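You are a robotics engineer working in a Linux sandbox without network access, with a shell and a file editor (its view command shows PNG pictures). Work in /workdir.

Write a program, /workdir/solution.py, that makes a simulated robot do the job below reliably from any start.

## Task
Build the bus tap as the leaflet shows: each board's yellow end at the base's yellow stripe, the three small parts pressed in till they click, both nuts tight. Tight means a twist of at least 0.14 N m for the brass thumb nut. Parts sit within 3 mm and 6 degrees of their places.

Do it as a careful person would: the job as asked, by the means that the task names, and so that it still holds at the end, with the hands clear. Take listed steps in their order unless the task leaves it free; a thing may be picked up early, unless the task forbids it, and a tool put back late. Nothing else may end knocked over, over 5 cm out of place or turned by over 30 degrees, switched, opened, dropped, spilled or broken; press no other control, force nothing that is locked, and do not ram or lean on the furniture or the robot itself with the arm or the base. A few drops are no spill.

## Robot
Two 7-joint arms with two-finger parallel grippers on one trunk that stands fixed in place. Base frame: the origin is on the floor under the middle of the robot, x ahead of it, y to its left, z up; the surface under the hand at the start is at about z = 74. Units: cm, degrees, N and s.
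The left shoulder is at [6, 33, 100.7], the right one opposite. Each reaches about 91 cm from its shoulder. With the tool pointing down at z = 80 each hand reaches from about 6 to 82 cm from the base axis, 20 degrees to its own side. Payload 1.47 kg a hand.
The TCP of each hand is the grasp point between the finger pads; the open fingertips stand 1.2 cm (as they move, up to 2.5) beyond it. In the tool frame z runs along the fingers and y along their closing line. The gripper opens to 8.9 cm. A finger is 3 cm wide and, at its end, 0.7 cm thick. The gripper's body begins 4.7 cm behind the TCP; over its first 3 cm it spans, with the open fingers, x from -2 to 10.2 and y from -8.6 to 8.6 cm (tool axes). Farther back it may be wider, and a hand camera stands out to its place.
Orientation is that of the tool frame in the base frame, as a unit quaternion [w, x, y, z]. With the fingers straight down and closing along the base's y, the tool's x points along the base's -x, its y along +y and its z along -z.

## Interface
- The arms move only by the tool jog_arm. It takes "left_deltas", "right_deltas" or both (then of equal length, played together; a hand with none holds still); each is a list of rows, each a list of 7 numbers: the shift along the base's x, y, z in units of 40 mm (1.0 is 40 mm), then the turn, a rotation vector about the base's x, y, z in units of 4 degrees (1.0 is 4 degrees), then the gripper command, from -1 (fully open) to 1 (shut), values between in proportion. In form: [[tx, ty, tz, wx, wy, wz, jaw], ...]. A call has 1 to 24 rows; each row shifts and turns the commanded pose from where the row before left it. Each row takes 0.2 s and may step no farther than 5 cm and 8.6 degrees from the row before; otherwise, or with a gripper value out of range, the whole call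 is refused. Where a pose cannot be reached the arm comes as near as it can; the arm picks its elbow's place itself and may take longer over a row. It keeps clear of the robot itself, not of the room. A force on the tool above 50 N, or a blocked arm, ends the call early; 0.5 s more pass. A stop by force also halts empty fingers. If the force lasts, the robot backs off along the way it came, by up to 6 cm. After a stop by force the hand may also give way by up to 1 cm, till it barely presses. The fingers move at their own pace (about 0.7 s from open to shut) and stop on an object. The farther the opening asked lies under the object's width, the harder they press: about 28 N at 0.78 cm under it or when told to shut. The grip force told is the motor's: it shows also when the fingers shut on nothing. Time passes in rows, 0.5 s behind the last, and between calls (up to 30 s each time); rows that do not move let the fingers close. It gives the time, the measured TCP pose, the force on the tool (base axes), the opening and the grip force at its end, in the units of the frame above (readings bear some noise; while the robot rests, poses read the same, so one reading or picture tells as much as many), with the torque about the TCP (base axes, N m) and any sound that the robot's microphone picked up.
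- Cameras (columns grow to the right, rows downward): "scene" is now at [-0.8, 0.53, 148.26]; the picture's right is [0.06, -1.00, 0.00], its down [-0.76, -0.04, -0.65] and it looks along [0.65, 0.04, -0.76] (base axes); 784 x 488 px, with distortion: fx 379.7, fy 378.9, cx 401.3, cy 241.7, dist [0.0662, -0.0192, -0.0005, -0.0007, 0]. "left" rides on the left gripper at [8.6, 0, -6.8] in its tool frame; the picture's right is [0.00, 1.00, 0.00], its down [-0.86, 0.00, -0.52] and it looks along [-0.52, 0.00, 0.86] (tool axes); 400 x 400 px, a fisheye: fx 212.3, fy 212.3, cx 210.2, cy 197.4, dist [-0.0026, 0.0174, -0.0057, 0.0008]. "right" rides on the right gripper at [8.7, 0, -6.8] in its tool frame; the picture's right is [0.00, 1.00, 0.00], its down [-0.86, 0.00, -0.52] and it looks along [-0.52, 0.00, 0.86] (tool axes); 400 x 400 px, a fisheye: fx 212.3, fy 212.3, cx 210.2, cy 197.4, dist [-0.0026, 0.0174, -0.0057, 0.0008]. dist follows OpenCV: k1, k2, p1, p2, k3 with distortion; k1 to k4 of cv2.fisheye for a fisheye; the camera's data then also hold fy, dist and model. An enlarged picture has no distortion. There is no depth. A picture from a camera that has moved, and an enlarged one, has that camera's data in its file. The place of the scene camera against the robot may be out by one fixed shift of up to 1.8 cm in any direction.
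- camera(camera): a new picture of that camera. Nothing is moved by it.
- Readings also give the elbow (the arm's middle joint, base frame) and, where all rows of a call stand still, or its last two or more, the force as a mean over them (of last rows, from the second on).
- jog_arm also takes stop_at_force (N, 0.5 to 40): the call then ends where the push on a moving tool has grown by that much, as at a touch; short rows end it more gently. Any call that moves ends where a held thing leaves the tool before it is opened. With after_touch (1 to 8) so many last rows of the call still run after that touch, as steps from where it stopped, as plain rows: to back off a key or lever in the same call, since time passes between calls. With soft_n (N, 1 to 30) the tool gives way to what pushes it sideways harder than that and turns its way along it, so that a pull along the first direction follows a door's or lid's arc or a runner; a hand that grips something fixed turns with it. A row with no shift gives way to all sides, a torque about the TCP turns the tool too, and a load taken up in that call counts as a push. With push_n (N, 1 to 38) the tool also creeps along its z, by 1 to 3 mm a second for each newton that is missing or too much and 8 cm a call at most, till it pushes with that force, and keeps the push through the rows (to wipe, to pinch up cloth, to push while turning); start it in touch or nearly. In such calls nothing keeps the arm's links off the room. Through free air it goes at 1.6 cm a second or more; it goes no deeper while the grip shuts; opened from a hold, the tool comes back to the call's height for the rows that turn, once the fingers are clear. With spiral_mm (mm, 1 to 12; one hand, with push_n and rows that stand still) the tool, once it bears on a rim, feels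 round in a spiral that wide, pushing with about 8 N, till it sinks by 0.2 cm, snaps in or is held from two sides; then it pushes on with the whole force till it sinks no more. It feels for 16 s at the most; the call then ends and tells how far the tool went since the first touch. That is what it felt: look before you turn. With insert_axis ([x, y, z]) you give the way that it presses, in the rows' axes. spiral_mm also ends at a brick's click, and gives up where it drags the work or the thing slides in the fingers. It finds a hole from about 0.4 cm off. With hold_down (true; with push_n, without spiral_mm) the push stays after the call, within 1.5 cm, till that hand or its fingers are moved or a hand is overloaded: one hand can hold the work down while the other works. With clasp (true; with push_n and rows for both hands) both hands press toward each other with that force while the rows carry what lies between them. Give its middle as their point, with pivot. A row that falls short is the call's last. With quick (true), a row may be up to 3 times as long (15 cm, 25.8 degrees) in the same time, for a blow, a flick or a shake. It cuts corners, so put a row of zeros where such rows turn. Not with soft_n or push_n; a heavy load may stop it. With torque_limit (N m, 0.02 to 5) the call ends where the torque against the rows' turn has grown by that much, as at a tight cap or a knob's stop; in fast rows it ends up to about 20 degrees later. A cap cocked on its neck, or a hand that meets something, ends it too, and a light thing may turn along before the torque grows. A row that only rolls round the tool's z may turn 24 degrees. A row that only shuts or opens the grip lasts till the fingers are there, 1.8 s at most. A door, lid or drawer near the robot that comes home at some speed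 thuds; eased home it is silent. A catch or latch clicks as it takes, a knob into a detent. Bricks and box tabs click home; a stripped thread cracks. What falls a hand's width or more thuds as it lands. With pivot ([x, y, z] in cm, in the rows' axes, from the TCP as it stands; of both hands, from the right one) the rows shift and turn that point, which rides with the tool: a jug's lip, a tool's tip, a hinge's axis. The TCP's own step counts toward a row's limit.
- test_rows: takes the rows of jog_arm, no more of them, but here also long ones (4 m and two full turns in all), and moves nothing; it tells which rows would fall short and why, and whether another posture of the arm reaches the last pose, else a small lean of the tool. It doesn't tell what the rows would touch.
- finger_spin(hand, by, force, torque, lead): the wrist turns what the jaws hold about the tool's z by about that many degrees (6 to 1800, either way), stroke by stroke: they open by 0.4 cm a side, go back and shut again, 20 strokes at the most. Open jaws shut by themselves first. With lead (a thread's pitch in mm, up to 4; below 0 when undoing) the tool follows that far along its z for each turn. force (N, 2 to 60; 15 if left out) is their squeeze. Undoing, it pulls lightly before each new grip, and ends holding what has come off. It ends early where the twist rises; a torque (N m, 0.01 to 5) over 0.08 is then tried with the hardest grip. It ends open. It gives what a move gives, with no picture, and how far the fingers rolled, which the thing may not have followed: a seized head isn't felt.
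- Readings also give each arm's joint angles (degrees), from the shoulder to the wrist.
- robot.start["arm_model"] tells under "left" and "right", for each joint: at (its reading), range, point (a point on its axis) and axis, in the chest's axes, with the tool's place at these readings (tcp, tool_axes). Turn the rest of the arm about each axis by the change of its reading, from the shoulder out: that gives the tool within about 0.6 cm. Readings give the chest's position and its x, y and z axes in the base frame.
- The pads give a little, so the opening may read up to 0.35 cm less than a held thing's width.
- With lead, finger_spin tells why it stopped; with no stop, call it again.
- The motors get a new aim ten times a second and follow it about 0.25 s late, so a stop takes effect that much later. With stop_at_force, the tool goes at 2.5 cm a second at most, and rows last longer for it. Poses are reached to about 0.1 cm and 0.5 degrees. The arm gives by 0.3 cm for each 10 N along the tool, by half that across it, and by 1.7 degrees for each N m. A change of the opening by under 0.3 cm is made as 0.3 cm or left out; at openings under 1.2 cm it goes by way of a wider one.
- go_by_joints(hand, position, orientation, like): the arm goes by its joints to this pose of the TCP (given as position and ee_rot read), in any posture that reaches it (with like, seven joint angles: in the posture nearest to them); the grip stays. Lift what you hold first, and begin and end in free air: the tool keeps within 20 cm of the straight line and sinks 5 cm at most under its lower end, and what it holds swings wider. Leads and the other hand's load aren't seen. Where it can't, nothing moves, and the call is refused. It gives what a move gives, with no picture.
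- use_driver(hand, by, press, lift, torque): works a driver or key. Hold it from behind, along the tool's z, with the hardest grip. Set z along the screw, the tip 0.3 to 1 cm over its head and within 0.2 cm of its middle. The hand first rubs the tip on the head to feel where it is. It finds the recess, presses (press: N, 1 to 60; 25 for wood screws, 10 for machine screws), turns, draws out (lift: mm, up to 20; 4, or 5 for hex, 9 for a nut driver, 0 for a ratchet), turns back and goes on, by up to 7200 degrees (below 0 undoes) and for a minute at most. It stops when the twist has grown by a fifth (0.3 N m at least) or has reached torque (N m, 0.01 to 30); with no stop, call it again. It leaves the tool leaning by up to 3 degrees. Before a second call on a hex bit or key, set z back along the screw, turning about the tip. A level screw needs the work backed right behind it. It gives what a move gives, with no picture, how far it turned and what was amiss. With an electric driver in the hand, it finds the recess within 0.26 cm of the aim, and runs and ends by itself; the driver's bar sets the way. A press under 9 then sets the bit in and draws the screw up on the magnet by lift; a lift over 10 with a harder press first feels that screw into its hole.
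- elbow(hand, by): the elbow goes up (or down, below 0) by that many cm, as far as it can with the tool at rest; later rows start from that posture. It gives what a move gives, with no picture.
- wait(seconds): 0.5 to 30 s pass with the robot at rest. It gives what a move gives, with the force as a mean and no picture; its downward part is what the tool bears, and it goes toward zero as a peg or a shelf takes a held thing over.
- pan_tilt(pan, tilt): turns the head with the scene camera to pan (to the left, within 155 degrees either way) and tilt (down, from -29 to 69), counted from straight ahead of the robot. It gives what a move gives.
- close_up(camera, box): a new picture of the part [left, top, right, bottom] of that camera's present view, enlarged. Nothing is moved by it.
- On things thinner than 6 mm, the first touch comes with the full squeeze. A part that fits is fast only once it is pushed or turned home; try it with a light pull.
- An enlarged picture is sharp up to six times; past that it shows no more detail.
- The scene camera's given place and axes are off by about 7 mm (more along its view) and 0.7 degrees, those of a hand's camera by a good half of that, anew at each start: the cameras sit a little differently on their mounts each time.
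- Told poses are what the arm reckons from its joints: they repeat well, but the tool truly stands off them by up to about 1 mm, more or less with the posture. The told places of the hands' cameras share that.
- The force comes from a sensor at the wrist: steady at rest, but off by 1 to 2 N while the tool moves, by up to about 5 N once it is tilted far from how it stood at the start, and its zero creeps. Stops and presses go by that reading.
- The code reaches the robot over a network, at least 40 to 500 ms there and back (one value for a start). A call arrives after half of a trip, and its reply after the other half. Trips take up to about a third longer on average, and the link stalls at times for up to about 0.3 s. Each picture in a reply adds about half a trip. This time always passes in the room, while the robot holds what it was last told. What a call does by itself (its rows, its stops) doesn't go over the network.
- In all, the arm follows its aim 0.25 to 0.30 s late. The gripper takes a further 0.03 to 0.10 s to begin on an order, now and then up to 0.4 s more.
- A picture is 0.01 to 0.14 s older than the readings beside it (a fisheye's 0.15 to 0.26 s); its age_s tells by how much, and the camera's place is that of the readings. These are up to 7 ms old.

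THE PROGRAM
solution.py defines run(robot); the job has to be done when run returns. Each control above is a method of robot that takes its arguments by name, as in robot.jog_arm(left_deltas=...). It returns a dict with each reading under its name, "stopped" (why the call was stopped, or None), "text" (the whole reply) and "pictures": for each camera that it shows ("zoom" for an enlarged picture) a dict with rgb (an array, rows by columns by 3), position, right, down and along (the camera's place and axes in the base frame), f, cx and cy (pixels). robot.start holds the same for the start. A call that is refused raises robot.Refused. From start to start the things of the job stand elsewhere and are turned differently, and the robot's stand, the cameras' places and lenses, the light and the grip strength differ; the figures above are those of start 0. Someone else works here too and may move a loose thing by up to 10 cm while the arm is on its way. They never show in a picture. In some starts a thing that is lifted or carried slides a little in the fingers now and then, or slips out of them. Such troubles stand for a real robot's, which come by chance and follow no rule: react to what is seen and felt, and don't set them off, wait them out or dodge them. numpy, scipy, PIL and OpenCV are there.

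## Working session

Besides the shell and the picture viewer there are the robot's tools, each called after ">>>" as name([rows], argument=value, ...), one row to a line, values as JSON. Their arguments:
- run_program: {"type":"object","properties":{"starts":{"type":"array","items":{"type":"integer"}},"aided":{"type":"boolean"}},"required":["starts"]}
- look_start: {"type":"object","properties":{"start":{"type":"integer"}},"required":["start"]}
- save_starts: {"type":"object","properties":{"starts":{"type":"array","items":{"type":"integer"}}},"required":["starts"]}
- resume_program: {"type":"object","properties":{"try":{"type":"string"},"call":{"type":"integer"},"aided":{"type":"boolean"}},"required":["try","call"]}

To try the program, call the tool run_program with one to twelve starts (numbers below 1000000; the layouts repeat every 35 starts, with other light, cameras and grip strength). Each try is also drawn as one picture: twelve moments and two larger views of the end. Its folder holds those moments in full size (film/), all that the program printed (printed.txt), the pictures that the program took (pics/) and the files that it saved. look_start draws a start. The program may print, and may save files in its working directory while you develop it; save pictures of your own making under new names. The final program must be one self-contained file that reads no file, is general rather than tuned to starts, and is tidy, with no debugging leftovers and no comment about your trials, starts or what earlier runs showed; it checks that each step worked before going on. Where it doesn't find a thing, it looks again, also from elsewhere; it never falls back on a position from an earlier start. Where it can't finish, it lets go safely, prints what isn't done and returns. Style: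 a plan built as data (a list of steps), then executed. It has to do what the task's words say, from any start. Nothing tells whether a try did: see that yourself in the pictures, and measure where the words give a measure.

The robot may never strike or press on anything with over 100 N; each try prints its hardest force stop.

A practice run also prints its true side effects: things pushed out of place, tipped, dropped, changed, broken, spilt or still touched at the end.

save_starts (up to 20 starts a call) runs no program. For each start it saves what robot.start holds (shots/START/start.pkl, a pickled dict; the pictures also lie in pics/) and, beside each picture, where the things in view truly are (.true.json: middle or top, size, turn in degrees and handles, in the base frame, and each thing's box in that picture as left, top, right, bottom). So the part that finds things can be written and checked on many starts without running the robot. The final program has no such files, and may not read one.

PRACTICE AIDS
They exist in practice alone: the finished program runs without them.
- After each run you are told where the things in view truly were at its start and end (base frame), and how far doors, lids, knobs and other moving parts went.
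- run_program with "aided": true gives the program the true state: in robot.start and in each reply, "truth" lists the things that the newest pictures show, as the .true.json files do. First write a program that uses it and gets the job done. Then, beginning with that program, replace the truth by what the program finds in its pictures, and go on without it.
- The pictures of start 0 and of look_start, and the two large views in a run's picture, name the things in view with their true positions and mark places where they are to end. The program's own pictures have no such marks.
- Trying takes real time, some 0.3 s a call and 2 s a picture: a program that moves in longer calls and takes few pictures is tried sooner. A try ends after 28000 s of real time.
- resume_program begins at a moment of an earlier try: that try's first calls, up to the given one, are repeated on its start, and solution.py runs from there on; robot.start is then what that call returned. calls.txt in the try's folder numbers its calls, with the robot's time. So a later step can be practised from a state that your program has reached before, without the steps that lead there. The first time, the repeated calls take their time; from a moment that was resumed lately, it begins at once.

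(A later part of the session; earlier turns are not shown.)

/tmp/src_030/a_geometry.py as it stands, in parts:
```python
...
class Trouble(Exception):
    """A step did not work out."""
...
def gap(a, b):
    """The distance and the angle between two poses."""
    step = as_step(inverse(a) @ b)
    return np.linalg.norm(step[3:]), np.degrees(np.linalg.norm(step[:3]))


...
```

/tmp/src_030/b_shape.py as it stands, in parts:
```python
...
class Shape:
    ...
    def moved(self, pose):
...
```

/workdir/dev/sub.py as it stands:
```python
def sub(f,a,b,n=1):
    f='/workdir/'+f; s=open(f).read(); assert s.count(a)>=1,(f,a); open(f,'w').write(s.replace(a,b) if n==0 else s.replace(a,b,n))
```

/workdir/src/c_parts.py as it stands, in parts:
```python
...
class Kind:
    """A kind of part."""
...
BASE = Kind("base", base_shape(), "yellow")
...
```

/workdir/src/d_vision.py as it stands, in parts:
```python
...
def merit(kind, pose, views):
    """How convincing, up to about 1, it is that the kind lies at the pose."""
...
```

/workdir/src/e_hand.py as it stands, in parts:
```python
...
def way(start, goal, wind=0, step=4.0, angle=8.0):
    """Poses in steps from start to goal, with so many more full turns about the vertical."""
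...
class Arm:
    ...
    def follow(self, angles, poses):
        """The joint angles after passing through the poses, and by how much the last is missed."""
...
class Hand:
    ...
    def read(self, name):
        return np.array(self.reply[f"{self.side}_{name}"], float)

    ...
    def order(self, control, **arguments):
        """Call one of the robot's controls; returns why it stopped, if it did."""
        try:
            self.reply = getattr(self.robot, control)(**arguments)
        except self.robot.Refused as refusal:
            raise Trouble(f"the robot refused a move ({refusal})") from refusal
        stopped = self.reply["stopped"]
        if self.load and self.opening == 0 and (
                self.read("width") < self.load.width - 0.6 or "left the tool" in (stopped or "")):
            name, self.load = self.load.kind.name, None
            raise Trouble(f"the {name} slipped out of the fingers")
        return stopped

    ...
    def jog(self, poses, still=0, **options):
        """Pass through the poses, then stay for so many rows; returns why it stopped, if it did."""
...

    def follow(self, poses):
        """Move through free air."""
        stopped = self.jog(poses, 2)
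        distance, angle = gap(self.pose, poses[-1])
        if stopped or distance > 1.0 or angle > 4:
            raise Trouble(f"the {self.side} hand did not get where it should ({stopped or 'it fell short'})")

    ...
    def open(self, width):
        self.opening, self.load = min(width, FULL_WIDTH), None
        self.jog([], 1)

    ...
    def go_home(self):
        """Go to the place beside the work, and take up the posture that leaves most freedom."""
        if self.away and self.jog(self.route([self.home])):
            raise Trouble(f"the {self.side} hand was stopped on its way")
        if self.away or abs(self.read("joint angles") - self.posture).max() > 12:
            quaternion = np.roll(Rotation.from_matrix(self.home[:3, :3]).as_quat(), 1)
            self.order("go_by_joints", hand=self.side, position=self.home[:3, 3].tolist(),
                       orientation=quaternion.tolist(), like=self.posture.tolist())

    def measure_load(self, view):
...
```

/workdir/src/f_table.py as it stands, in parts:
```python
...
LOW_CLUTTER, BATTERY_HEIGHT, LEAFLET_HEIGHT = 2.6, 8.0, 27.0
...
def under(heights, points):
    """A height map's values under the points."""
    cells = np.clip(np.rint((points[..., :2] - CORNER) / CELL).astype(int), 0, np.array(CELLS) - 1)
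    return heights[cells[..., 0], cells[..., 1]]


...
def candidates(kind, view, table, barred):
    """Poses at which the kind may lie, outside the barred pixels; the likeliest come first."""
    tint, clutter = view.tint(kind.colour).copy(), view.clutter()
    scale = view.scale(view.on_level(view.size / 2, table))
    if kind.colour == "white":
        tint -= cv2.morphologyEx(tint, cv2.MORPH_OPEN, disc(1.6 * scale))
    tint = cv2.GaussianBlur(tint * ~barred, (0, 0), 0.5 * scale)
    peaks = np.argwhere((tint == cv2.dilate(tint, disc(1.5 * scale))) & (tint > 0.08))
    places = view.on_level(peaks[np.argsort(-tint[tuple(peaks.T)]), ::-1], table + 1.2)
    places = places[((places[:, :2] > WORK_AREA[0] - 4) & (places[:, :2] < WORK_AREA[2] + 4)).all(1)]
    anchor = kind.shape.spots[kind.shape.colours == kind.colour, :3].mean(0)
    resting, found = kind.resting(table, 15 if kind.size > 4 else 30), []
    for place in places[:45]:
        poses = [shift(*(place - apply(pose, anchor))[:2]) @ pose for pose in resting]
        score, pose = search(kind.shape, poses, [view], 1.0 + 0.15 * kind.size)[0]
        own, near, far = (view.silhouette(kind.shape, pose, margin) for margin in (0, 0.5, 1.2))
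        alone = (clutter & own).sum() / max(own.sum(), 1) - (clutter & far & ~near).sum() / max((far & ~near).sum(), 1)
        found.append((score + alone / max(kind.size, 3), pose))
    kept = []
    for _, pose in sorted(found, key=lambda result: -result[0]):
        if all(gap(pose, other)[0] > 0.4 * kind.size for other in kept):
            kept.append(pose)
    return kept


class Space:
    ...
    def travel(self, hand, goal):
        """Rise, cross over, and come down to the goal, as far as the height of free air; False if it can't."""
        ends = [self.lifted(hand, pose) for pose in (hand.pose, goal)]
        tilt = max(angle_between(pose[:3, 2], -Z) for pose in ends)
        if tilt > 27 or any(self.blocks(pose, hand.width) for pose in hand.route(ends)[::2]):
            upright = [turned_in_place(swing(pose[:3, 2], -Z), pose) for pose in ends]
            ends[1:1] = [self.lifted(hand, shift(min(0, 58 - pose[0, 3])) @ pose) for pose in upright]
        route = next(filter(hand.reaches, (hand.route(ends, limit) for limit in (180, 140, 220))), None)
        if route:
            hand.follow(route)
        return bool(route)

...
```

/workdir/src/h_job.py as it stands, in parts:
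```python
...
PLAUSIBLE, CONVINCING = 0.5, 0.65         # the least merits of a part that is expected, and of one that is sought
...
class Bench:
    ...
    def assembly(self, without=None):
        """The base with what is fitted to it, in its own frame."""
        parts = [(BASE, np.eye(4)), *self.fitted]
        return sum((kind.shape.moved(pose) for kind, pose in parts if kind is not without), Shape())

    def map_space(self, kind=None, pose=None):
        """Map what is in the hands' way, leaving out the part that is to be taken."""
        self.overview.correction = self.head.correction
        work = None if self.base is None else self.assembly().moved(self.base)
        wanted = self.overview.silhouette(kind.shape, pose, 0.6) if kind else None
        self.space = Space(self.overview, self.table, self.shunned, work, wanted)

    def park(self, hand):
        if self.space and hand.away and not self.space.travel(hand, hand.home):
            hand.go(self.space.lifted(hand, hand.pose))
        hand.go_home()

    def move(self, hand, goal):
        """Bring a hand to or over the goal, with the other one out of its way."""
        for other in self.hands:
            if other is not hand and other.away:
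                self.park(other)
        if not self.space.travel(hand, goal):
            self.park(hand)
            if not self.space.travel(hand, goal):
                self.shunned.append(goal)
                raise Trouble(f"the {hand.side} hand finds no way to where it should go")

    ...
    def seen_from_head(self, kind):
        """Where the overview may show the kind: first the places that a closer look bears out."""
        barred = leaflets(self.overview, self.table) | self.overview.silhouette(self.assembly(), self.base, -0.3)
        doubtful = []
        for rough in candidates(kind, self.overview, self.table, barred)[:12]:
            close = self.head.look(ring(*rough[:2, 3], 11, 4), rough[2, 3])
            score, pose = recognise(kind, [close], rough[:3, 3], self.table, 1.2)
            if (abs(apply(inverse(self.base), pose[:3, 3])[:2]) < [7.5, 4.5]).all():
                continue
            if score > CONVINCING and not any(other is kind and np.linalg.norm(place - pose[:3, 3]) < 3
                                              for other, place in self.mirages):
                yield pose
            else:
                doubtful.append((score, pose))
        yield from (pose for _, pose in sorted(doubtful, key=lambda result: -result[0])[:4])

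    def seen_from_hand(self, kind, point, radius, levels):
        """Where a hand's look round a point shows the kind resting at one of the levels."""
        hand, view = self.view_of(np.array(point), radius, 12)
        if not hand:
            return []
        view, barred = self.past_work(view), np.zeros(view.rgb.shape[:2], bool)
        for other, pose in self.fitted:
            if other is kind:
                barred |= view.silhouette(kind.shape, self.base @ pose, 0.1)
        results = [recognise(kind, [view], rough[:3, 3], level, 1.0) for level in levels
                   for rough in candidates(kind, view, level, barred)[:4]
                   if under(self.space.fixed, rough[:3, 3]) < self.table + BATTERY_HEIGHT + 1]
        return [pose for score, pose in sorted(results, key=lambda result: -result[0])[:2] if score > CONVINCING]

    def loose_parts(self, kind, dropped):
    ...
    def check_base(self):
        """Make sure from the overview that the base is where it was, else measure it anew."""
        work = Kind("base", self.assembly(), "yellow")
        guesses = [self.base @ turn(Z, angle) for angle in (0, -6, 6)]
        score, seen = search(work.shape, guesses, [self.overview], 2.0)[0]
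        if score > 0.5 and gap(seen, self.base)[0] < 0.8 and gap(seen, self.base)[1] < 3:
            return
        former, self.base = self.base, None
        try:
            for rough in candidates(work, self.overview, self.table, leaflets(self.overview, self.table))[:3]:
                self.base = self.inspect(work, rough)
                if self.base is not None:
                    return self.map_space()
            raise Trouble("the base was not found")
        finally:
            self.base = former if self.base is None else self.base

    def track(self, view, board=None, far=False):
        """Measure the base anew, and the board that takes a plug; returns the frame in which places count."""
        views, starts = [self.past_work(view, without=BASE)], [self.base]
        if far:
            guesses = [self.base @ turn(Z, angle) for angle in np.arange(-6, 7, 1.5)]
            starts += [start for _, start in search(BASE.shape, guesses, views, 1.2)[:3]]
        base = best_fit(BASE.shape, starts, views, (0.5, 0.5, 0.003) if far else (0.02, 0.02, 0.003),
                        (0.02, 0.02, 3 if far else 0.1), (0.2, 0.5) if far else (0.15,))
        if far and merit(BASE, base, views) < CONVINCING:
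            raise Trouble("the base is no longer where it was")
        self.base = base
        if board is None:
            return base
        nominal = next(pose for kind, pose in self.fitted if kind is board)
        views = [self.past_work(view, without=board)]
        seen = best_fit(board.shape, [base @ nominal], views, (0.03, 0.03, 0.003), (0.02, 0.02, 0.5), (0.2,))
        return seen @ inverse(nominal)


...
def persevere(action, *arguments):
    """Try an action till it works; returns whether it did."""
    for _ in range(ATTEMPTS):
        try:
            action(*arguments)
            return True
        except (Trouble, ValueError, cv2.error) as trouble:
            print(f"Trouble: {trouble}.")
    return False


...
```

View /tmp/g.png

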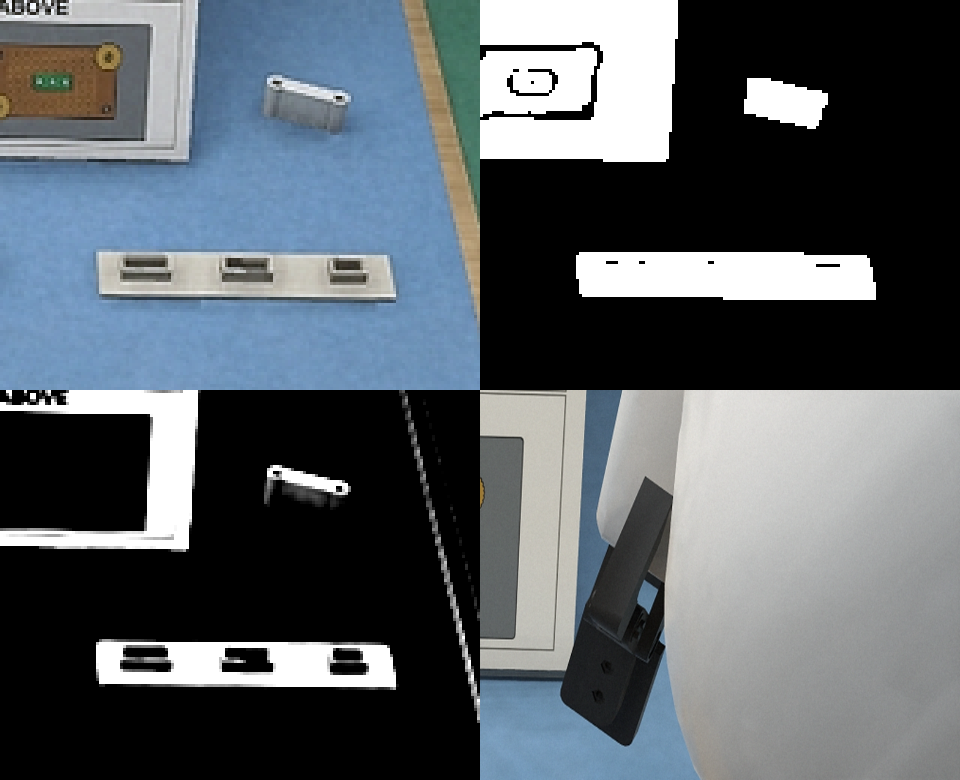

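```bash
cd /workdir; cp -r src /tmp/src_032; cat src/a_geometry.py | head -30; python3 - <<'EOF'
exec(open('/workdir/dev/sub.py').read())
h='src/h_job.py'
sub(h,'''    def map_space(self''','''    def work(self):
        return Kind("base", self.assembly(), "yellow")

    def map_space(self''')
sub(h,'''    def move(self, hand, goal):
        """Bring a hand to or over the goal, with the other one out of its way."""
        for other in self.hands:
            if other is not hand and other.away:
                self.park(other)
''','''    def make_way(self, but=None):
        for hand in self.hands:
            if hand is not but and hand.away:
                self.park(hand)

    def move(self, hand, goal):
        """Bring a hand to or over the goal, with the other one out of its way."""
        self.make_way(but=hand)
''')
sub(h,'''barred)[:12]:
            close =''','''barred)[:14]:
            self.make_way()
            close =''')
sub(h,'''                   if under(self.space.fixed, rough[:3, 3]) < self.table + BATTERY_HEIGHT + 1]
''','''                   if under(self.space.fixed, rough[:3, 3]) < self.table + BATTERY_HEIGHT + 1
                   and (level == self.table or np.linalg.norm(rough[:2, 3] - point[:2]) < radius)]
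''')
sub(h,'''        work = Kind("base", self.assembly(), "yellow")
        guesses''','''        work = self.work()
        guesses''')
sub(h,'''        if far and merit(BASE, base, views) < CONVINCING:
''','''        if far and merit(BASE, base, views) < CONVINCING and not (
                self.fitted and merit(self.work(), base, [view]) > PLAUSIBLE):
''')
sub(h,'''        except (Trouble, ValueError, cv2.error) as trouble:''','''        except Exception as trouble:''')
e='src/e_hand.py'
sub(e,'''raise Trouble(f"the robot refused a move''','''raise Refusal(f"the robot refused a move''')
sub(e,'''            self.order("go_by_joints", hand=self.side, position=self.home[:3, 3].tolist(),
                       orientation=quaternion.tolist(), like=self.posture.tolist())
''','''            with contextlib.suppress(Refusal):
                self.order("go_by_joints", hand=self.side, position=self.home[:3, 3].tolist(),
                           orientation=quaternion.tolist(), like=self.posture.tolist())
''')
sub(e,'''    def follow(self, poses):
        """Move through free air."""
        stopped = self.jog(poses, 2)
        distance, angle = gap(self.pose, poses[-1])
        if stopped or distance > 1.0 or angle > 4:''','''    def follow(self, poses, within=1.0):
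        """Move through free air."""
        stopped = self.jog(poses, 2)
        distance, angle = gap(self.pose, poses[-1])
        if stopped or distance > within or angle > 4 * within:''')
f='src/f_table.py'
sub(f,'hand.follow(route)','hand.follow(route, within=2.5)')
sub(f,'''        found.append((score + alone / max(kind.size, 3), pose))
''','''        if (barred & own).sum() < 0.8 * own.sum():
            found.append((score + alone / max(kind.size, 3), pose))
''')
EOF
```

```text
"""Builds the bus tap: three boards, three plugs, four spacers and two nuts on a base.

Things are found by colour in the head camera and then measured by fitting their
edges in enlarged hand-camera pictures.  Lengths are in cm and angles in degrees;
a pose is a 4 x 4 matrix in the robot's base frame.
"""
import copy
import functools
import itertools
from dataclasses import dataclass

import cv2
import numpy as np
from scipy import ndimage, optimize
from scipy.spatial.transform import Rotation

X, Y, Z = np.eye(3)


class Trouble(Exception):
    """A step did not work out."""


# ---------------------------------------------------------------- poses

def frame(rotation=None, place=(0, 0, 0)):
    pose = np.eye(4)
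    if rotation is not None:
        pose[:3, :3] = rotation
    pose[:3, 3] = place
```

```bash
cd /workdir; python3 - <<'EOF'
exec(open('/workdir/dev/sub.py').read())
a='src/a_geometry.py'
sub(a,'import copy\n','import contextlib\nimport copy\n')
sub(a,'''    """A step did not work out."""
''','''    """A step did not work out."""


class Refusal(Trouble):
    """The robot refused a call, and nothing has moved."""
''')
EOF
cat dev/bench.py | head -40; dev/make.sh 0 8
```

```text
exec(open('/workdir/dev/rec.py').read())
import os
def vw(d,corr=np.eye(4)): return View(d['rgb'],d['focal'],d['centre'],d['told'],corr)
def prepare(path):
    cache=path.replace('survey.pkl','recog.pkl'); d=pickle.load(open(path,'rb'))
    if os.path.exists(cache): return d,pickle.load(open(cache,'rb'))
    out=[]
    for c in d['close']:
        k=KINDS[c['kind']]; score,pose=recognise(k,[vw(c['view'])],c['rough'][:3,3],74.,1.2)
        t,off=truth(dict(kind=k.name,pose=pose,truth=d['truth']))
        eye=c['view']['told'][:3,3]
        ok=t is not None and angle_between(pose[:3,3]+off-eye,pose[:3,3]-eye)<1.8
        out.append(dict(kind=k.name,score=score,pose=pose,true=shift(*off)@pose if ok else None,t=t))
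    pickle.dump(out,open(cache,'wb')); return d,out
def world(path):
    d,R=prepare(path); n=int(path.split('start')[-1].split('/')[0])%35
    ov=vw(d['overview']); head=Head.__new__(Head); head.correction=np.eye(4); head.landmarks=[]; head.told=ov.told
    t,off=truth(dict(kind='base',pose=d['base'],truth=d['truth'])); base=shift(*t['centre'])@shift(z=-3)@turn(Z,t['yaw'])
    head.learn(ov,d['base'][:3,3],base[:3,3])
    for r in R:
        if r['true'] is not None and r['kind'] in('black board','blue module'): head.learn(ov,r['pose'][:3,3],r['true'][:3,3])
    ov.correction=head.correction
    return d,R,ov,base,hands_of(n),n
if __name__=='__main__':
  ims=[]
  for path in sorted(glob.glob(f'/workdir/runs/{sys.argv[1]}/survey.pkl')):
    d,R,ov,base,hs,n=world(path); table=base[2,3]-1.1
    print('##',n,' '.join(f"{r['kind'][:3]}:{r['score']:.2f}{'*' if r['true'] is not None else ''}" for r in R if r['true'] is None and r['score']>.55 or r['true'] is not None and r['score']<.72),'| missing',[k for k,c in(('black board',1),('green board',1),('brown board',1),('blue module',1),('red module',1),('purple plug',1),('spacer',4),('nut',2)) if len({tuple(r['t']['centre']) for r in R if r['kind']==k and r['true'] is not None})<c])
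    fitted=Shape()+BASE.shape; line=[]
    steps=[s for s in plan() if s.action is not Builder.tighten]; pool={}
    for r in R:
        if r['true'] is not None: pool.setdefault(r['kind'],{}).setdefault(tuple(r['t']['centre']),r)
    for s in steps:
        k=s.kind; c=pool.get(k.name)
        if c:
            r=c.pop(next(iter(c))); pose,up=k.tidied(r['true'])
            if r['t']['tilt']%90<3 or r['t']['tilt']%90>87: pose=turned_in_place(swing(pose[:3,:3]@up,Z),pose)
            goals=ways_round(k,base@shift(*s.place),Z); hist=[]
            for moves in range(5):
                sp=Space(ov,table,[],fitted.moved(base),ov.silhouette(k.shape,pose,.6))
2029 solution.py
```

>>> run_program(starts=[110,111,115,116,117,118,120,124,125,128,129,131], aided=true)

```text
start 110: the program ran to its end; ended at 1306 s after 659 calls; force stops 0; side effects: none; picture: runs/033_start110/film.png
truly, at the start (base frame, cm): bus tap base middle [58.8, 15.1, 78.2], turned -88.0 degrees; black interface board middle [64.4, 38.5, 76.1], turned 1.0 degrees; green driver board middle [64.2, 47.3, 76.1], turned 1.0 degrees; brown perfboard middle [64.6, 29.7, 76.3], turned 1.0 degrees; white spacer bar middle [46.0, 8.9, 75.2], turned -40.0 degrees; white spacer bar middle [80.2, -9.9, 75.4], turned 66.0 degrees; white spacer bar middle [70.9, -16.3, 75.4], turned 42.0 degrees; white spacer bar middle [57.7, -7.5, 75.4], turned -140.0 degrees; blue transceiver module middle [55.0, 3.6, 75.2], turned -64.0 degrees; red isolator module middle [62.8, 1.4, 75.2], turned -49.0 degrees; purple resistor plug middle [55.6, -18.2, 74.8], turned -93.0 degrees; brass thumb nut middle [68.5, 19.5, 74.9], turned 168.0 degrees; brass thumb nut middle [73.6, 24.2, 74.9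], turned -43.0 degrees; teal battery cell middle [58.3, -23.5, 78.1], turned -90.0 degrees; teal battery cell middle [56.3, -28.3, 78.1], turned -90.0 degrees; teal battery cell middle [62.3, -23.5, 78.1], turned -90.0 degrees
truly, at the end (base frame, cm): bus tap base middle [58.4, 14.9, 78.2], turned -90.0 degrees; black interface board middle [58.3, 15.2, 76.3], turned -89.0 degrees; green driver board middle [58.3, 15.2, 78.8], turned -89.0 degrees; brown perfboard middle [58.4, 15.2, 81.6], turned -89.0 degrees; white spacer bar middle [58.3, 19.2, 77.2], turned -90.0 degrees; white spacer bar middle [58.4, 10.6, 79.7], turned 91.0 degrees; white spacer bar middle [58.5, 10.6, 77.2], turned 90.0 degrees; white spacer bar middle [58.3, 19.2, 79.7], turned -89.0 degrees; blue transceiver module middle [58.3, 16.6, 77.1], turned -89.0 degrees; red isolator module middle [58.3, 13.2, 77.1], turned -89.0 degrees; purple resistor plug middle [58.3, 13.5, 79.6], turned 91.0 degrees; brass thumb nut middle [56.3, 19.2, 81.8], turned -54.0 degrees; brass thumb nut middle [60.4, 10.6, 81.8], turned 120.0 degrees; teal battery cell middle [56.3, -28.3, 78.1], turned -90.0 degrees; new gear middle [57.2, 62.1, 74.8], turned -90.0 degrees; battery pack base middle [61.8, -52.2, 78.3], turned -90.0 degrees
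Trouble: the nut is no longer where it was.
The bus tap is built.
calls 659 clock 1306.0 real 3683

start 111: the program ran to its end; ended at 2512 s after 1098 calls; force stops 0; side effects: none; picture: runs/033_start111/film.png
truly, at the start (base frame, cm): bus tap base middle [50.4, 8.5, 78.1], turned 172.0 degrees; black interface board middle [61.6, 28.9, 76.1], turned -32.0 degrees; green driver board middle [66.3, 36.4, 76.1], turned -32.0 degrees; brown perfboard middle [66.8, 10.3, 76.1], turned 112.0 degrees; white spacer bar middle [52.9, -11.9, 75.4], turned 92.0 degrees; white spacer bar middle [71.0, -15.9, 75.4], turned 103.0 degrees; white spacer bar middle [43.5, -13.4, 75.2], turned -6.0 degrees; white spacer bar middle [58.6, -5.9, 75.4], turned -16.0 degrees; blue transceiver module middle [71.8, -23.5, 75.2], turned 91.0 degrees; red isolator module middle [37.4, -16.1, 75.0], turned 159.0 degrees; purple resistor plug middle [38.7, -3.4, 74.6], turned -161.0 degrees; brass thumb nut middle [50.9, -1.9, 74.9], turned 137.0 degrees; board rest middle [61.8, 28.8, 74.9], turned -122.0 degrees; teal battery cell middle [53.3, -33.5, 78.1], turned -90.0 degrees; teal battery cell middle [51.3, -38.3, 78.1], turned -90.0 degrees; teal battery cell middle [57.3, -33.5, 78.1], turned -90.0 degrees
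truly, at the end (base frame, cm): bus tap base middle [48.9, 9.3, 78.1], turned 167.0 degrees; black interface board middle [49.2, 9.3, 76.2], turned 167.0 degrees; green driver board middle [49.2, 9.2, 78.7], turned 167.0 degrees; brown perfboard middle [49.2, 9.3, 81.5], turned 167.0 degrees; white spacer bar middle [53.1, 8.3, 77.1], turned -13.0 degrees; white spacer bar middle [44.7, 10.3, 79.5], turned 166.0 degrees; white spacer bar middle [53.1, 8.3, 79.7], turned -13.0 degrees; white spacer bar middle [44.7, 10.2, 77.0], turned -13.0 degrees; blue transceiver module middle [50.6, 9.0, 77.0], turned 167.0 degrees; red isolator module middle [47.2, 9.8, 76.9], turned 167.0 degrees; purple resistor plug middle [47.5, 9.6, 79.5], turned -13.0 degrees; brass thumb nut middle [53.5, 10.3, 81.7], turned 49.0 degrees; brass thumb nut middle [44.2, 8.3, 81.6], turned -88.0 degrees; teal battery cell middle [51.3, -38.3, 78.1], turned -90.0 degrees; new gear middle [52.2, 52.1, 74.8], turned -90.0 degrees; teal battery cell middle [55.3, -38.3, 78.1], turned -90.0 degrees
Trouble: the spacer did not come to rest as it should.
Trouble: the nut does not sit in the fingers as it should.
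Trouble: the nut is not tight.
Trouble: the nut is not tight.
The bus tap is built.
calls 1098 clock 2512.1 real 6424

start 115: the program ran to its end; ended at 1312 s after 623 calls; force stops 0; side effects: none; picture: runs/033_start115/film.png
truly, at the start (base frame, cm): bus tap base middle [54.8, 9.9, 78.2], turned -90.0 degrees; black interface board middle [53.2, 33.1, 76.1], turned -4.0 degrees; green driver board middle [53.8, 41.8, 76.1], turned -4.0 degrees; brown perfboard middle [44.0, 1.4, 74.9], turned -62.0 degrees; white spacer bar middle [42.8, 16.2, 75.2], turned -15.0 degrees; white spacer bar middle [34.7, -16.3, 75.2], turned -9.0 degrees; white spacer bar middle [73.0, -6.6, 75.4], turned 159.0 degrees; white spacer bar middle [56.4, -4.3, 75.4], turned 164.0 degrees; blue transceiver module middle [51.0, -12.5, 75.2], turned 77.0 degrees; red isolator module middle [61.7, -1.9, 75.2], turned 155.0 degrees; purple resistor plug middle [55.3, -20.4, 74.8], turned -173.0 degrees; brass thumb nut middle [66.1, 12.3, 74.9], turned -107.0 degrees; brass thumb nut middle [63.4, 7.1, 74.9], turned -160.0 degrees; teal battery cell middle [53.3, -28.5, 78.1], turned -90.0 degrees; teal battery cell middle [57.3, -28.5, 78.1], turned -90.0 degrees; teal battery cell middle [51.3, -33.3, 78.1], turned -90.0 degrees
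truly, at the end (base frame, cm): bus tap base middle [54.4, 9.9, 78.2], turned -93.0 degrees; black interface board middle [54.3, 10.3, 76.3], turned -93.0 degrees; green driver board middle [54.3, 10.2, 78.8], turned -93.0 degrees; brown perfboard middle [54.4, 10.2, 81.6], turned -93.0 degrees; white spacer bar middle [54.5, 14.2, 77.2], turned -92.0 degrees; white spacer bar middle [54.6, 14.2, 79.7], turned -92.0 degrees; white spacer bar middle [54.2, 5.6, 79.7], turned 87.0 degrees; white spacer bar middle [54.1, 5.7, 77.2], turned -92.0 degrees; blue transceiver module middle [54.4, 11.7, 77.1], turned -93.0 degrees; red isolator module middle [54.2, 8.3, 77.1], turned -93.0 degrees; purple resistor plug middle [54.2, 8.5, 79.6], turned 88.0 degrees; brass thumb nut middle [56.2, 5.5, 81.8], turned -6.0 degrees; brass thumb nut middle [52.6, 14.3, 81.8], turned 84.0 degrees; teal battery cell middle [51.3, -33.3, 78.1], turned -90.0 degrees; new gear middle [52.2, 57.1, 74.8], turned -90.0 degrees; teal battery cell middle [55.3, -33.3, 78.1], turned -90.0 degrees
The bus tap is built.
calls 623 clock 1311.8 real 3601

start 116: the program ran to its end; ended at 1375 s after 696 calls; force stops 0; side effects: none; picture: runs/033_start116/film.png
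truly, at the start (base frame, cm): bus tap base middle [59.8, 14.9, 78.2], turned -90.0 degrees; black interface board middle [64.8, 37.3, 76.1], turned -2.0 degrees; green driver board middle [65.1, 46.1, 76.1], turned -2.0 degrees; brown perfboard middle [49.2, 21.9, 74.9], turned 76.0 degrees; white spacer bar middle [62.9, -9.3, 75.4], turned -136.0 degrees; white spacer bar middle [59.0, 0.0, 75.4], turned -89.0 degrees; white spacer bar middle [55.7, -8.8, 75.4], turned 170.0 degrees; white spacer bar middle [72.6, 13.1, 75.4], turned -138.0 degrees; blue transceiver module middle [47.2, 0.8, 75.0], turned -81.0 degrees; red isolator module middle [43.9, -6.4, 75.0], turned -11.0 degrees; purple resistor plug middle [75.5, -7.3, 74.8], turned -115.0 degrees; brass thumb nut middle [72.0, 19.2, 74.9], turned 157.0 degrees; brass thumb nut middle [67.5, 14.2, 74.9], turned 0.0 degrees; teal battery cell middle [58.3, -23.5, 78.1], turned -90.0 degrees; teal battery cell middle [56.3, -28.3, 78.1], turned -90.0 degrees; teal battery cell middle [62.3, -23.5, 78.1], turned -90.0 degrees
truly, at the end (base frame, cm): bus tap base middle [59.3, 14.8, 78.2], turned -94.0 degrees; black interface board middle [59.2, 15.2, 76.3], turned -94.0 degrees; green driver board middle [59.2, 15.1, 78.8], turned -94.0 degrees; brown perfboard middle [59.3, 15.1, 81.6], turned -94.0 degrees; white spacer bar middle [59.5, 19.1, 79.7], turned 86.0 degrees; white spacer bar middle [59.5, 19.1, 77.2], turned -93.0 degrees; white spacer bar middle [59.0, 10.6, 77.2], turned -94.0 degrees; white spacer bar middle [59.0, 10.6, 79.7], turned -94.0 degrees; blue transceiver module middle [59.3, 16.6, 77.1], turned -94.0 degrees; red isolator module middle [59.1, 13.2, 77.1], turned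 -94.0 degrees; brass thumb nut middle [61.0, 10.4, 81.8], turned -6.0 degrees; brass thumb nut middle [57.6, 19.2, 81.8], turned 101.0 degrees; teal battery cell middle [56.3, -28.3, 78.1], turned -90.0 degrees; battery pack base middle [61.8, -52.2, 78.3], turned -90.0 degrees; new gear middle [57.2, 62.1, 74.8], turned -90.0 degrees; teal battery cell middle [60.3, -28.3, 78.1], turned -90.0 degrees
Trouble: the fingers did not get hold of the nut.
The bus tap is built.
calls 696 clock 1374.9 real 3811

start 117: the program ran to its end; ended at 1445 s after 746 calls; force stops 0; side effects: none; picture: runs/033_start117/film.png
truly, at the start (base frame, cm): bus tap base middle [54.8, -0.1, 78.2], turned -90.0 degrees; black interface board middle [53.6, 23.3, 76.1], turned 7.0 degrees; green driver board middle [52.5, 32.0, 76.1], turned 7.0 degrees; brown perfboard middle [54.7, 14.6, 76.3], turned 7.0 degrees; white spacer bar middle [57.3, -12.1, 75.4], turned -170.0 degrees; white spacer bar middle [49.0, -25.9, 75.4], turned -173.0 degrees; white spacer bar middle [53.2, -19.4, 75.4], turned -114.0 degrees; white spacer bar middle [42.4, 0.6, 75.2], turned -174.0 degrees; blue transceiver module middle [62.9, 7.3, 75.2], turned -168.0 degrees; red isolator module middle [52.3, -11.7, 75.2], turned -99.0 degrees; purple resistor plug middle [71.1, -11.9, 74.8], turned -180.0 degrees; brass thumb nut middle [68.4, -1.5, 74.9], turned 3.0 degrees; brass thumb nut middle [71.9, 3.8, 74.9], turned -64.0 degrees; board rest middle [53.9, 23.3, 74.9], turned -83.0 degrees; teal battery cell middle [53.3, -38.5, 78.1], turned -90.0 degrees; teal battery cell middle [57.3, -38.5, 78.1], turned -90.0 degrees
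truly, at the end (base frame, cm): bus tap base middle [54.5, -0.2, 78.2], turned -90.0 degrees; black interface board middle [54.5, 0.1, 76.3], turned -90.0 degrees; green driver board middle [54.5, 0.2, 78.8], turned -90.0 degrees; brown perfboard middle [54.5, 0.1, 81.6], turned -90.0 degrees; white spacer bar middle [54.5, -4.5, 79.7], turned -90.0 degrees; white spacer bar middle [54.5, 4.1, 79.7], turned -90.0 degrees; white spacer bar middle [54.5, 4.1, 77.2], turned -90.0 degrees; white spacer bar middle [54.5, -4.4, 77.2], turned -89.0 degrees; blue transceiver module middle [54.4, 1.5, 77.1], turned -90.0 degrees; red isolator module middle [54.5, -1.9, 77.1], turned -90.0 degrees; purple resistor plug middle [54.5, -1.6, 79.6], turned -90.0 degrees; brass thumb nut middle [56.5, -4.4, 81.8], turned 163.0 degrees; brass thumb nut middle [52.5, 4.1, 81.8], turned -50.0 degrees; teal battery cell middle [51.3, -43.3, 78.1], turned -90.0 degrees; red knurled nut middle [58.2, 62.1, 85.9], turned -90.0 degrees; teal battery cell middle [53.3, -38.5, 78.1], turned -90.0 degrees
Trouble: the spacer slipped out of the fingers.
The bus tap is built.
calls 746 clock 1445.0 real 3929

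start 118: the program ran to its end; ended at 1478 s after 688 calls; force stops 0; side effects: none; picture: runs/033_start118/film.png
truly, at the start (base frame, cm): bus tap base middle [59.4, -5.9, 78.2], turned -91.0 degrees; black interface board middle [58.3, 17.3, 76.1], turned 10.0 degrees; green driver board middle [56.7, 26.0, 76.1], turned 10.0 degrees; brown perfboard middle [69.8, 8.5, 74.9], turned 87.0 degrees; white spacer bar middle [49.2, -12.4, 75.2], turned -9.0 degrees; white spacer bar middle [73.9, -12.2, 75.4], turned 24.0 degrees; white spacer bar middle [44.3, -25.4, 75.2], turned 69.0 degrees; white spacer bar middle [53.7, -29.9, 75.4], turned 59.0 degrees; blue transceiver module middle [45.9, -1.9, 75.0], turned 103.0 degrees; red isolator module middle [66.1, -29.0, 75.6], turned -146.0 degrees; purple resistor plug middle [54.0, -36.4, 74.8], turned 62.0 degrees; brass thumb nut middle [71.3, -2.7, 74.9], turned 125.0 degrees; brass thumb nut middle [68.2, -12.9, 74.9], turned 70.0 degrees; board rest middle [58.6, 17.4, 74.9], turned -80.0 degrees; teal battery cell middle [58.3, -43.5, 78.1], turned -90.0 degrees; teal battery cell middle [56.3, -48.3, 78.1], turned -90.0 degrees
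truly, at the end (base frame, cm): bus tap base middle [59.1, -6.0, 78.2], turned -94.0 degrees; black interface board middle [59.1, -5.7, 76.3], turned -94.0 degrees; green driver board middle [59.1, -5.7, 78.8], turned -94.0 degrees; brown perfboard middle [59.0, -5.7, 81.6], turned -93.0 degrees; white spacer bar middle [59.4, -1.7, 79.7], turned 86.0 degrees; white spacer bar middle [58.8, -10.3, 79.7], turned 87.0 degrees; white spacer bar middle [58.8, -10.3, 77.2], turned -93.0 degrees; white spacer bar middle [59.3, -1.7, 77.2], turned 86.0 degrees; blue transceiver module middle [59.2, -4.3, 77.1], turned -94.0 degrees; red isolator module middle [59.0, -7.7, 77.1], turned -94.0 degrees; purple resistor plug middle [59.0, -7.4, 79.6], turned 87.0 degrees; brass thumb nut middle [60.8, -10.4, 81.8], turned -112.0 degrees; brass thumb nut middle [57.3, -1.5, 81.8], turned 90.0 degrees; teal battery cell middle [56.3, -48.3, 78.1], turned -90.0 degrees; red knurled nut middle [63.2, 57.1, 85.9], turned -90.0 degrees; stripped gear middle [60.1, 57.1, 81.2], turned -90.0 degrees
The bus tap is built.
calls 688 clock 1478.1 real 3855

start 120: the program ran to its end; ended at 1348 s after 669 calls; force stops 0; side effects: none; picture: runs/033_start120/film.png
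truly, at the start (base frame, cm): bus tap base middle [64.2, 0.3, 78.2], turned -86.0 degrees; black interface board middle [72.6, 23.6, 76.1], turned 25.0 degrees; green driver board middle [68.9, 31.6, 76.1], turned 25.0 degrees; brown perfboard middle [72.7, -16.3, 75.8], turned 109.0 degrees; white spacer bar middle [64.9, -14.8, 75.4], turned 170.0 degrees; white spacer bar middle [52.5, -4.2, 75.2], turned -80.0 degrees; white spacer bar middle [47.5, -30.6, 75.2], turned 48.0 degrees; white spacer bar middle [63.0, -23.3, 75.4], turned -121.0 degrees; blue transceiver module middle [45.6, -2.2, 75.0], turned 91.0 degrees; red isolator module middle [57.4, -26.0, 75.2], turned 109.0 degrees; purple resistor plug middle [51.2, 0.2, 74.6], turned 64.0 degrees; brass thumb nut middle [78.7, 3.7, 74.9], turned -66.0 degrees; brass thumb nut middle [77.2, -6.4, 74.9], turned -104.0 degrees; teal battery cell middle [63.3, -38.5, 78.1], turned -90.0 degrees; teal battery cell middle [61.3, -43.3, 78.1], turned -90.0 degrees
truly, at the end (base frame, cm): bus tap base middle [63.9, 0.3, 78.2], turned -86.0 degrees; black interface board middle [63.8, 0.5, 76.3], turned -86.0 degrees; green driver board middle [63.8, 0.6, 78.8], turned -86.0 degrees; brown perfboard middle [63.9, 0.5, 81.6], turned -86.0 degrees; white spacer bar middle [64.2, -4.1, 79.7], turned -86.0 degrees; white spacer bar middle [63.6, 4.5, 79.7], turned 94.0 degrees; white spacer bar middle [64.2, -4.0, 77.2], turned 94.0 degrees; white spacer bar middle [63.6, 4.5, 77.2], turned -86.0 degrees; blue transceiver module middle [63.7, 1.9, 77.1], turned -86.0 degrees; red isolator module middle [64.0, -1.5, 77.1], turned -86.0 degrees; purple resistor plug middle [64.0, -1.1, 79.6], turned 93.0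 degrees; brass thumb nut middle [66.2, -3.9, 81.8], turned 13.0 degrees; brass thumb nut middle [61.6, 4.4, 81.8], turned -57.0 degrees; teal battery cell middle [61.3, -43.3, 78.1], turned -90.0 degrees; teal battery cell middle [63.3, -38.5, 78.1], turned -90.0 degrees; new gear middle [62.2, 47.1, 74.8], turned -90.0 degrees
The bus tap is built.
calls 669 clock 1348.4 real 3767

start 124: the program ran to its end; ended at 491 s after 286 calls; force stops 0; side effects: none; picture: runs/033_start124/film.png
truly, at the start (base frame, cm): bus tap base middle [56.9, -14.3, 78.2], turned 178.0 degrees; black interface board middle [66.0, 22.4, 76.1], turned 4.0 degrees; green driver board middle [65.3, 31.1, 76.1], turned 4.0 degrees; brown perfboard middle [65.6, 9.8, 76.3], turned 164.0 degrees; white spacer bar middle [41.3, -18.5, 75.2], turned 73.0 degrees; white spacer bar middle [59.7, -23.6, 75.4], turned 95.0 degrees; white spacer bar middle [61.9, 1.9, 75.4], turned 60.0 degrees; white spacer bar middle [62.4, -28.5, 75.4], turned -52.0 degrees; blue transceiver module middle [50.6, 5.4, 75.2], turned 130.0 degrees; red isolator module middle [70.2, -4.0, 75.2], turned -91.0 degrees; purple resistor plug middle [55.9, 3.2, 74.8], turned -13.0 degrees; brass thumb nut middle [73.2, 7.1, 74.9], turned 40.0 degrees; brass thumb nut middle [73.3, 1.9, 74.9], turned 99.0 degrees; teal battery cell middle [58.3, -38.5, 78.1], turned -90.0 degrees; teal battery cell middle [62.3, -38.5, 78.1], turned -90.0 degrees; teal battery cell middle [56.3, -43.3, 78.1], turned -90.0 degrees
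truly, at the end (base frame, cm): bus tap base middle [56.9, -14.3, 78.2], turned 178.0 degrees; black interface board middle [57.2, -14.3, 76.3], turned 178.0 degrees; green driver board middle [65.3, 31.1, 76.1], turned 4.0 degrees; brown perfboard middle [65.6, 9.8, 76.3], turned 164.0 degrees; white spacer bar middle [41.3, -18.5, 75.2], turned 73.0 degrees; white spacer bar middle [59.7, -23.6, 75.4], turned 95.0 degrees; white spacer bar middle [61.9, 1.9, 75.4], turned 60.0 degrees; white spacer bar middle [62.4, -28.5, 75.4], turned -52.0 degrees; blue transceiver module middle [50.6, 5.4, 75.2], turned 130.0 degrees; red isolator module middle [70.2, -4.0, 75.2], turned -91.0 degrees; purple resistor plug middle [55.9, 3.2, 74.8], turned -13.0 degrees; brass thumb nut middle [73.2, 7.1, 74.9], turned 40.0 degrees; brass thumb nut middle [73.3, 1.9, 74.9], turned 99.0 degrees; teal battery cell middle [56.3, -43.3, 78.1], turned -90.0 degrees; teal battery cell middle [58.3, -38.5, 78.1], turned -90.0 degrees; red knurled nut middle [63.2, 62.1, 85.9], turned -90.0 degrees
Trouble: the blue module is no longer where it was.
Trouble: the blue module is no longer where it was.
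Trouble: the blue module is no longer where it was.
Trouble: the blue module is no longer where it was.
Trouble: the blue module is no longer where it was.
Trouble: the blue module is no longer where it was.
Trouble: the blue module is no longer where it was.
Trouble: the blue module is no longer where it was.
Not done: plug in (blue module), plug in (red module), stack (spacer), stack (spacer), stack (green board), plug in (purple plug), stack (spacer), stack (spacer), stack (brown board), stack (nut), stack (nut), tighten (nut), tighten (nut).
calls 286 clock 490.5 real 843

start 125: the program ran to its end; ended at 1037 s after 604 calls; force stops 0; side effects: none; picture: runs/033_start125/film.png
truly, at the start (base frame, cm): bus tap base middle [47.0, 8.9, 78.1], turned -3.0 degrees; black interface board middle [63.3, 28.1, 76.1], turned -19.0 degrees; green driver board middle [66.1, 36.4, 76.1], turned -19.0 degrees; brown perfboard middle [61.0, -3.9, 75.7], turned 100.0 degrees; white spacer bar middle [54.8, -15.4, 75.4], turned 176.0 degrees; white spacer bar middle [37.7, -22.4, 75.2], turned 100.0 degrees; white spacer bar middle [78.3, -28.0, 75.4], turned -57.0 degrees; white spacer bar middle [62.1, -17.2, 75.4], turned -101.0 degrees; blue transceiver module middle [76.8, -20.0, 75.2], turned -106.0 degrees; red isolator module middle [45.1, -15.5, 75.0], turned 95.0 degrees; purple resistor plug middle [70.0, 0.2, 74.8], turned 10.0 degrees; brass thumb nut middle [60.1, 1.8, 74.9], turned -45.0 degrees; brass thumb nut middle [72.7, 10.8, 74.9], turned 87.0 degrees; teal battery cell middle [58.3, -33.5, 78.1], turned -90.0 degrees; teal battery cell middle [56.3, -38.3, 78.1], turned -90.0 degrees; teal battery cell middle [62.3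, -33.5, 78.1], turned -90.0 degrees
truly, at the end (base frame, cm): bus tap base middle [47.0, 8.9, 78.1], turned -3.0 degrees; black interface board middle [46.7, 8.9, 76.2], turned -3.0 degrees; green driver board middle [66.1, 36.4, 76.1], turned -19.0 degrees; brown perfboard middle [61.0, -3.9, 75.7], turned 100.0 degrees; white spacer bar middle [54.8, -15.4, 75.4], turned 176.0 degrees; white spacer bar middle [37.7, -22.4, 75.2], turned 100.0 degrees; white spacer bar middle [78.3, -28.0, 75.4], turned -57.0 degrees; white spacer bar middle [62.1, -17.2, 75.4], turned -101.0 degrees; blue transceiver module middle [32.0, -34.7, 75.0], turned -167.0 degrees; red isolator module middle [45.1, -15.5, 75.0], turned 95.0 degrees; purple resistor plug middle [70.0, 0.2, 74.8], turned 10.0 degrees; brass thumb nut middle [60.1, 1.8, 74.9], turned -45.0 degrees; brass thumb nut middle [72.7, 10.8, 74.9], turned 87.0 degrees; teal battery cell middle [56.3, -38.3, 78.1], turned -90.0 degrees; new gear middle [57.2, 52.1, 74.8], turned -90.0 degrees; teal battery cell middle [60.3, -38.3, 78.1], turned -90.0 degrees
Trouble: the black board slipped out of the fingers.
Trouble: the fingers did not get hold of the blue module.
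Trouble: the blue module slipped out of the fingers.
Trouble: no blue module was found where a hand can take it.
Trouble: no blue module was found where a hand can take it.
Trouble: no blue module was found where a hand can take it.
Trouble: no blue module was found where a hand can take it.
Trouble: no blue module was found where a hand can take it.
Trouble: no blue module was found where a hand can take it.
Not done: plug in (blue module), plug in (red module), stack (spacer), stack (spacer), stack (green board), plug in (purple plug), stack (spacer), stack (spacer), stack (brown board), stack (nut), stack (nut), tighten (nut), tighten (nut).
calls 604 clock 1037.3 real 1575

start 128: the program ran to its end; ended at 1367 s after 692 calls; force stops 0; side effects: none; picture: runs/033_start128/film.png
truly, at the start (base frame, cm): bus tap base middle [59.8, 9.9, 78.2], turned -90.0 degrees; black interface board middle [64.6, 32.4, 76.1], turned 9.0 degrees; green driver board middle [63.2, 41.1, 76.1], turned 9.0 degrees; brown perfboard middle [51.1, 22.2, 74.9], turned -173.0 degrees; white spacer bar middle [48.0, -6.4, 75.2], turned -4.0 degrees; white spacer bar middle [59.5, -3.4, 75.4], turned -65.0 degrees; white spacer bar middle [45.0, 14.0, 75.2], turned 42.0 degrees; white spacer bar middle [51.7, 10.2, 75.4], turned -10.0 degrees; blue transceiver module middle [64.2, -14.1, 75.2], turned 84.0 degrees; red isolator module middle [45.6, -0.6, 75.0], turned 87.0 degrees; purple resistor plug middle [57.4, -13.9, 74.8], turned -81.0 degrees; brass thumb nut middle [71.6, 16.1, 74.9], turned -12.0 degrees; brass thumb nut middle [74.3, 11.0, 74.9], turned 123.0 degrees; board rest middle [64.9, 32.5, 74.9], turned -81.0 degrees; new gear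 middle [57.2, 57.1, 74.8], turned -90.0 degrees; teal battery cell middle [58.3, -28.5, 78.1], turned -90.0 degrees
truly, at the end (base frame, cm): bus tap base middle [59.6, 9.8, 78.2], turned -91.0 degrees; black interface board middle [59.6, 10.1, 76.3], turned -91.0 degrees; green driver board middle [59.6, 10.0, 78.8], turned -91.0 degrees; brown perfboard middle [59.7, 10.1, 81.6], turned -91.0 degrees; white spacer bar middle [59.7, 14.0, 77.2], turned -91.0 degrees; white spacer bar middle [59.5, 5.4, 79.7], turned 89.0 degrees; white spacer bar middle [59.7, 14.0, 79.7], turned -91.0 degrees; white spacer bar middle [59.5, 5.5, 77.2], turned 89.0 degrees; blue transceiver module middle [59.6, 11.5, 77.1], turned -91.0 degrees; red isolator module middle [59.6, 8.1, 77.1], turned -91.0 degrees; purple resistor plug middle [59.6, 8.3, 79.6], turned 90.0 degrees; brass thumb nut middle [57.7, 14.1, 81.8], turned -24.0 degrees; brass thumb nut middle [61.5, 5.4, 81.8], turned -54.0 degrees; teal battery cell middle [56.3, -33.3, 78.1], turned -90.0 degrees; new gear middle [57.2, 57.1, 74.8], turned -90.0 degrees; teal battery cell middle [60.3, -33.3, 78.1], turned -90.0 degrees
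Trouble: the red module slipped out of the fingers.
Trouble: the purple plug slipped out of the fingers.
The bus tap is built.
calls 692 clock 1366.8 real 3710

start 129: the program ran to its end; ended at 1392 s after 698 calls; force stops 0; side effects: none; picture: runs/033_start129/film.png
truly, at the start (base frame, cm): bus tap base middle [50.5, -7.3, 78.2], turned -89.0 degrees; black interface board middle [57.6, 18.5, 76.1], turned 1.0 degrees; green driver board middle [57.4, 27.3, 76.1], turned 1.0 degrees; brown perfboard middle [51.7, 6.0, 75.8], turned -5.0 degrees; white spacer bar middle [63.5, 1.2, 75.4], turned 70.0 degrees; white spacer bar middle [38.7, -32.2, 75.2], turned 52.0 degrees; white spacer bar middle [53.1, -33.2, 75.4], turned -39.0 degrees; white spacer bar middle [58.9, -13.6, 75.4], turned -44.0 degrees; blue transceiver module middle [58.5, -38.2, 75.2], turned 71.0 degrees; red isolator module middle [77.8, -23.0, 75.2], turned -157.0 degrees; purple resistor plug middle [39.6, -19.3, 74.6], turned -67.0 degrees; brass thumb nut middle [68.2, -9.2, 74.9], turned 107.0 degrees; brass thumb nut middle [63.3, -5.2, 74.9], turned 37.0 degrees; teal battery cell middle [53.3, -43.5, 78.1], turned -90.0 degrees; teal battery cell middle [51.3, -48.3, 78.1], turned -90.0 degrees; teal battery cell middle [57.3, -43.5, 78.1], turned -90.0 degrees
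truly, at the end (base frame, cm): bus tap base middle [50.0, -7.2, 78.2], turned -89.0 degrees; black interface board middle [50.0, -6.9, 76.3], turned -89.0 degrees; green driver board middle [50.0, -7.0, 78.8], turned -89.0 degrees; brown perfboard middle [50.0, -6.9, 81.6], turned -89.0 degrees; white spacer bar middle [49.9, -3.0, 79.7], turned 91.0 degrees; white spacer bar middle [49.9, -3.0, 77.2], turned 91.0 degrees; white spacer bar middle [50.1, -11.5, 79.7], turned 91.0 degrees; white spacer bar middle [50.1, -11.5, 77.2], turned -89.0 degrees; blue transceiver module middle [49.9, -5.4, 77.1], turned -89.0 degrees; purple resistor plug middle [50.0, -8.6, 79.6], turned 92.0 degrees; brass thumb nut middle [47.9, -3.0, 81.8], turned -107.0 degrees; brass thumb nut middle [52.1, -11.5, 81.8], turned 111.0 degrees; teal battery cell middle [51.3, -48.3, 78.1], turned -90.0 degrees; red knurled nut middle [58.2, 57.1, 85.9], turned -90.0 degrees; stripped gear middle [55.1, 57.1, 81.2], turned -90.0 degrees; brass axle sleeve middle [58.2, 57.1, 84.4], turned -90.0 degrees
Trouble: the fingers did not get hold of the red module.
The bus tap is built.
calls 698 clock 1391.6 real 3700

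start 131: the program ran to its end; ended at 1519 s after 692 calls; force stops 0; side effects: none; picture: runs/033_start131/film.png
truly, at the start (base frame, cm): bus tap base middle [57.3, 5.7, 78.2], turned 128.0 degrees; black interface board middle [62.5, 29.3, 76.1], turned -1.0 degrees; green driver board middle [62.7, 38.1, 76.1], turned -1.0 degrees; brown perfboard middle [56.7, 20.0, 75.9], turned -1.0 degrees; white spacer bar middle [43.9, 3.7, 75.2], turned -42.0 degrees; white spacer bar middle [60.4, -16.3, 75.4], turned 67.0 degrees; white spacer bar middle [55.9, -21.7, 75.4], turned -96.0 degrees; white spacer bar middle [67.3, -24.1, 75.4], turned 110.0 degrees; blue transceiver module middle [70.9, 12.1, 75.2], turned -10.0 degrees; red isolator module middle [56.3, -10.9, 75.2], turned 7.0 degrees; purple resistor plug middle [41.8, -17.4, 74.6], turned 50.0 degrees; brass thumb nut middle [72.5, 22.7, 74.9], turned 108.0 degrees; brass thumb nut middle [72.5, 6.2, 74.9], turned -144.0 degrees; teal battery cell middle [58.3, -33.5, 78.1], turned -90.0 degrees; teal battery cell middle [56.3, -38.3, 78.1], turned -90.0 degrees; teal battery cell middle [62.3, -33.5, 78.1], turned -90.0 degrees
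truly, at the end (base frame, cm): bus tap base middle [56.6, 5.4, 78.2], turned 125.0 degrees; black interface board middle [56.8, 5.1, 76.3], turned 124.0 degrees; green driver board middle [56.7, 5.1, 78.8], turned 124.0 degrees; brown perfboard middle [56.8, 5.1, 81.6], turned 125.0 degrees; white spacer bar middle [59.0, 1.8, 77.2], turned -56.0 degrees; white spacer bar middle [54.1, 8.9, 77.2], turned 125.0 degrees; white spacer bar middle [59.0, 1.9, 79.7], turned 125.0 degrees; white spacer bar middle [54.1, 8.9, 79.7], turned -55.0 degrees; blue transceiver module middle [57.6, 4.0, 77.1], turned 124.0 degrees; red isolator module middle [55.6, 6.8, 77.1], turned 124.0 degrees; purple resistor plug middle [55.7, 6.6, 79.6], turned 125.0 degrees; brass thumb nut middle [60.7, 3.0, 81.8], turned 132.0 degrees; brass thumb nut middle [52.5, 7.8, 81.8], turned -105.0 degrees; teal battery cell middle [56.3, -38.3, 78.1], turned -90.0 degrees; new gear middle [57.2, 52.1, 74.8], turned -90.0 degrees; teal battery cell middle [60.3, -38.3, 78.1], turned -90.0 degrees
Trouble: the purple plug is not seated.
The bus tap is built.
calls 692 clock 1518.8 real 4084
```

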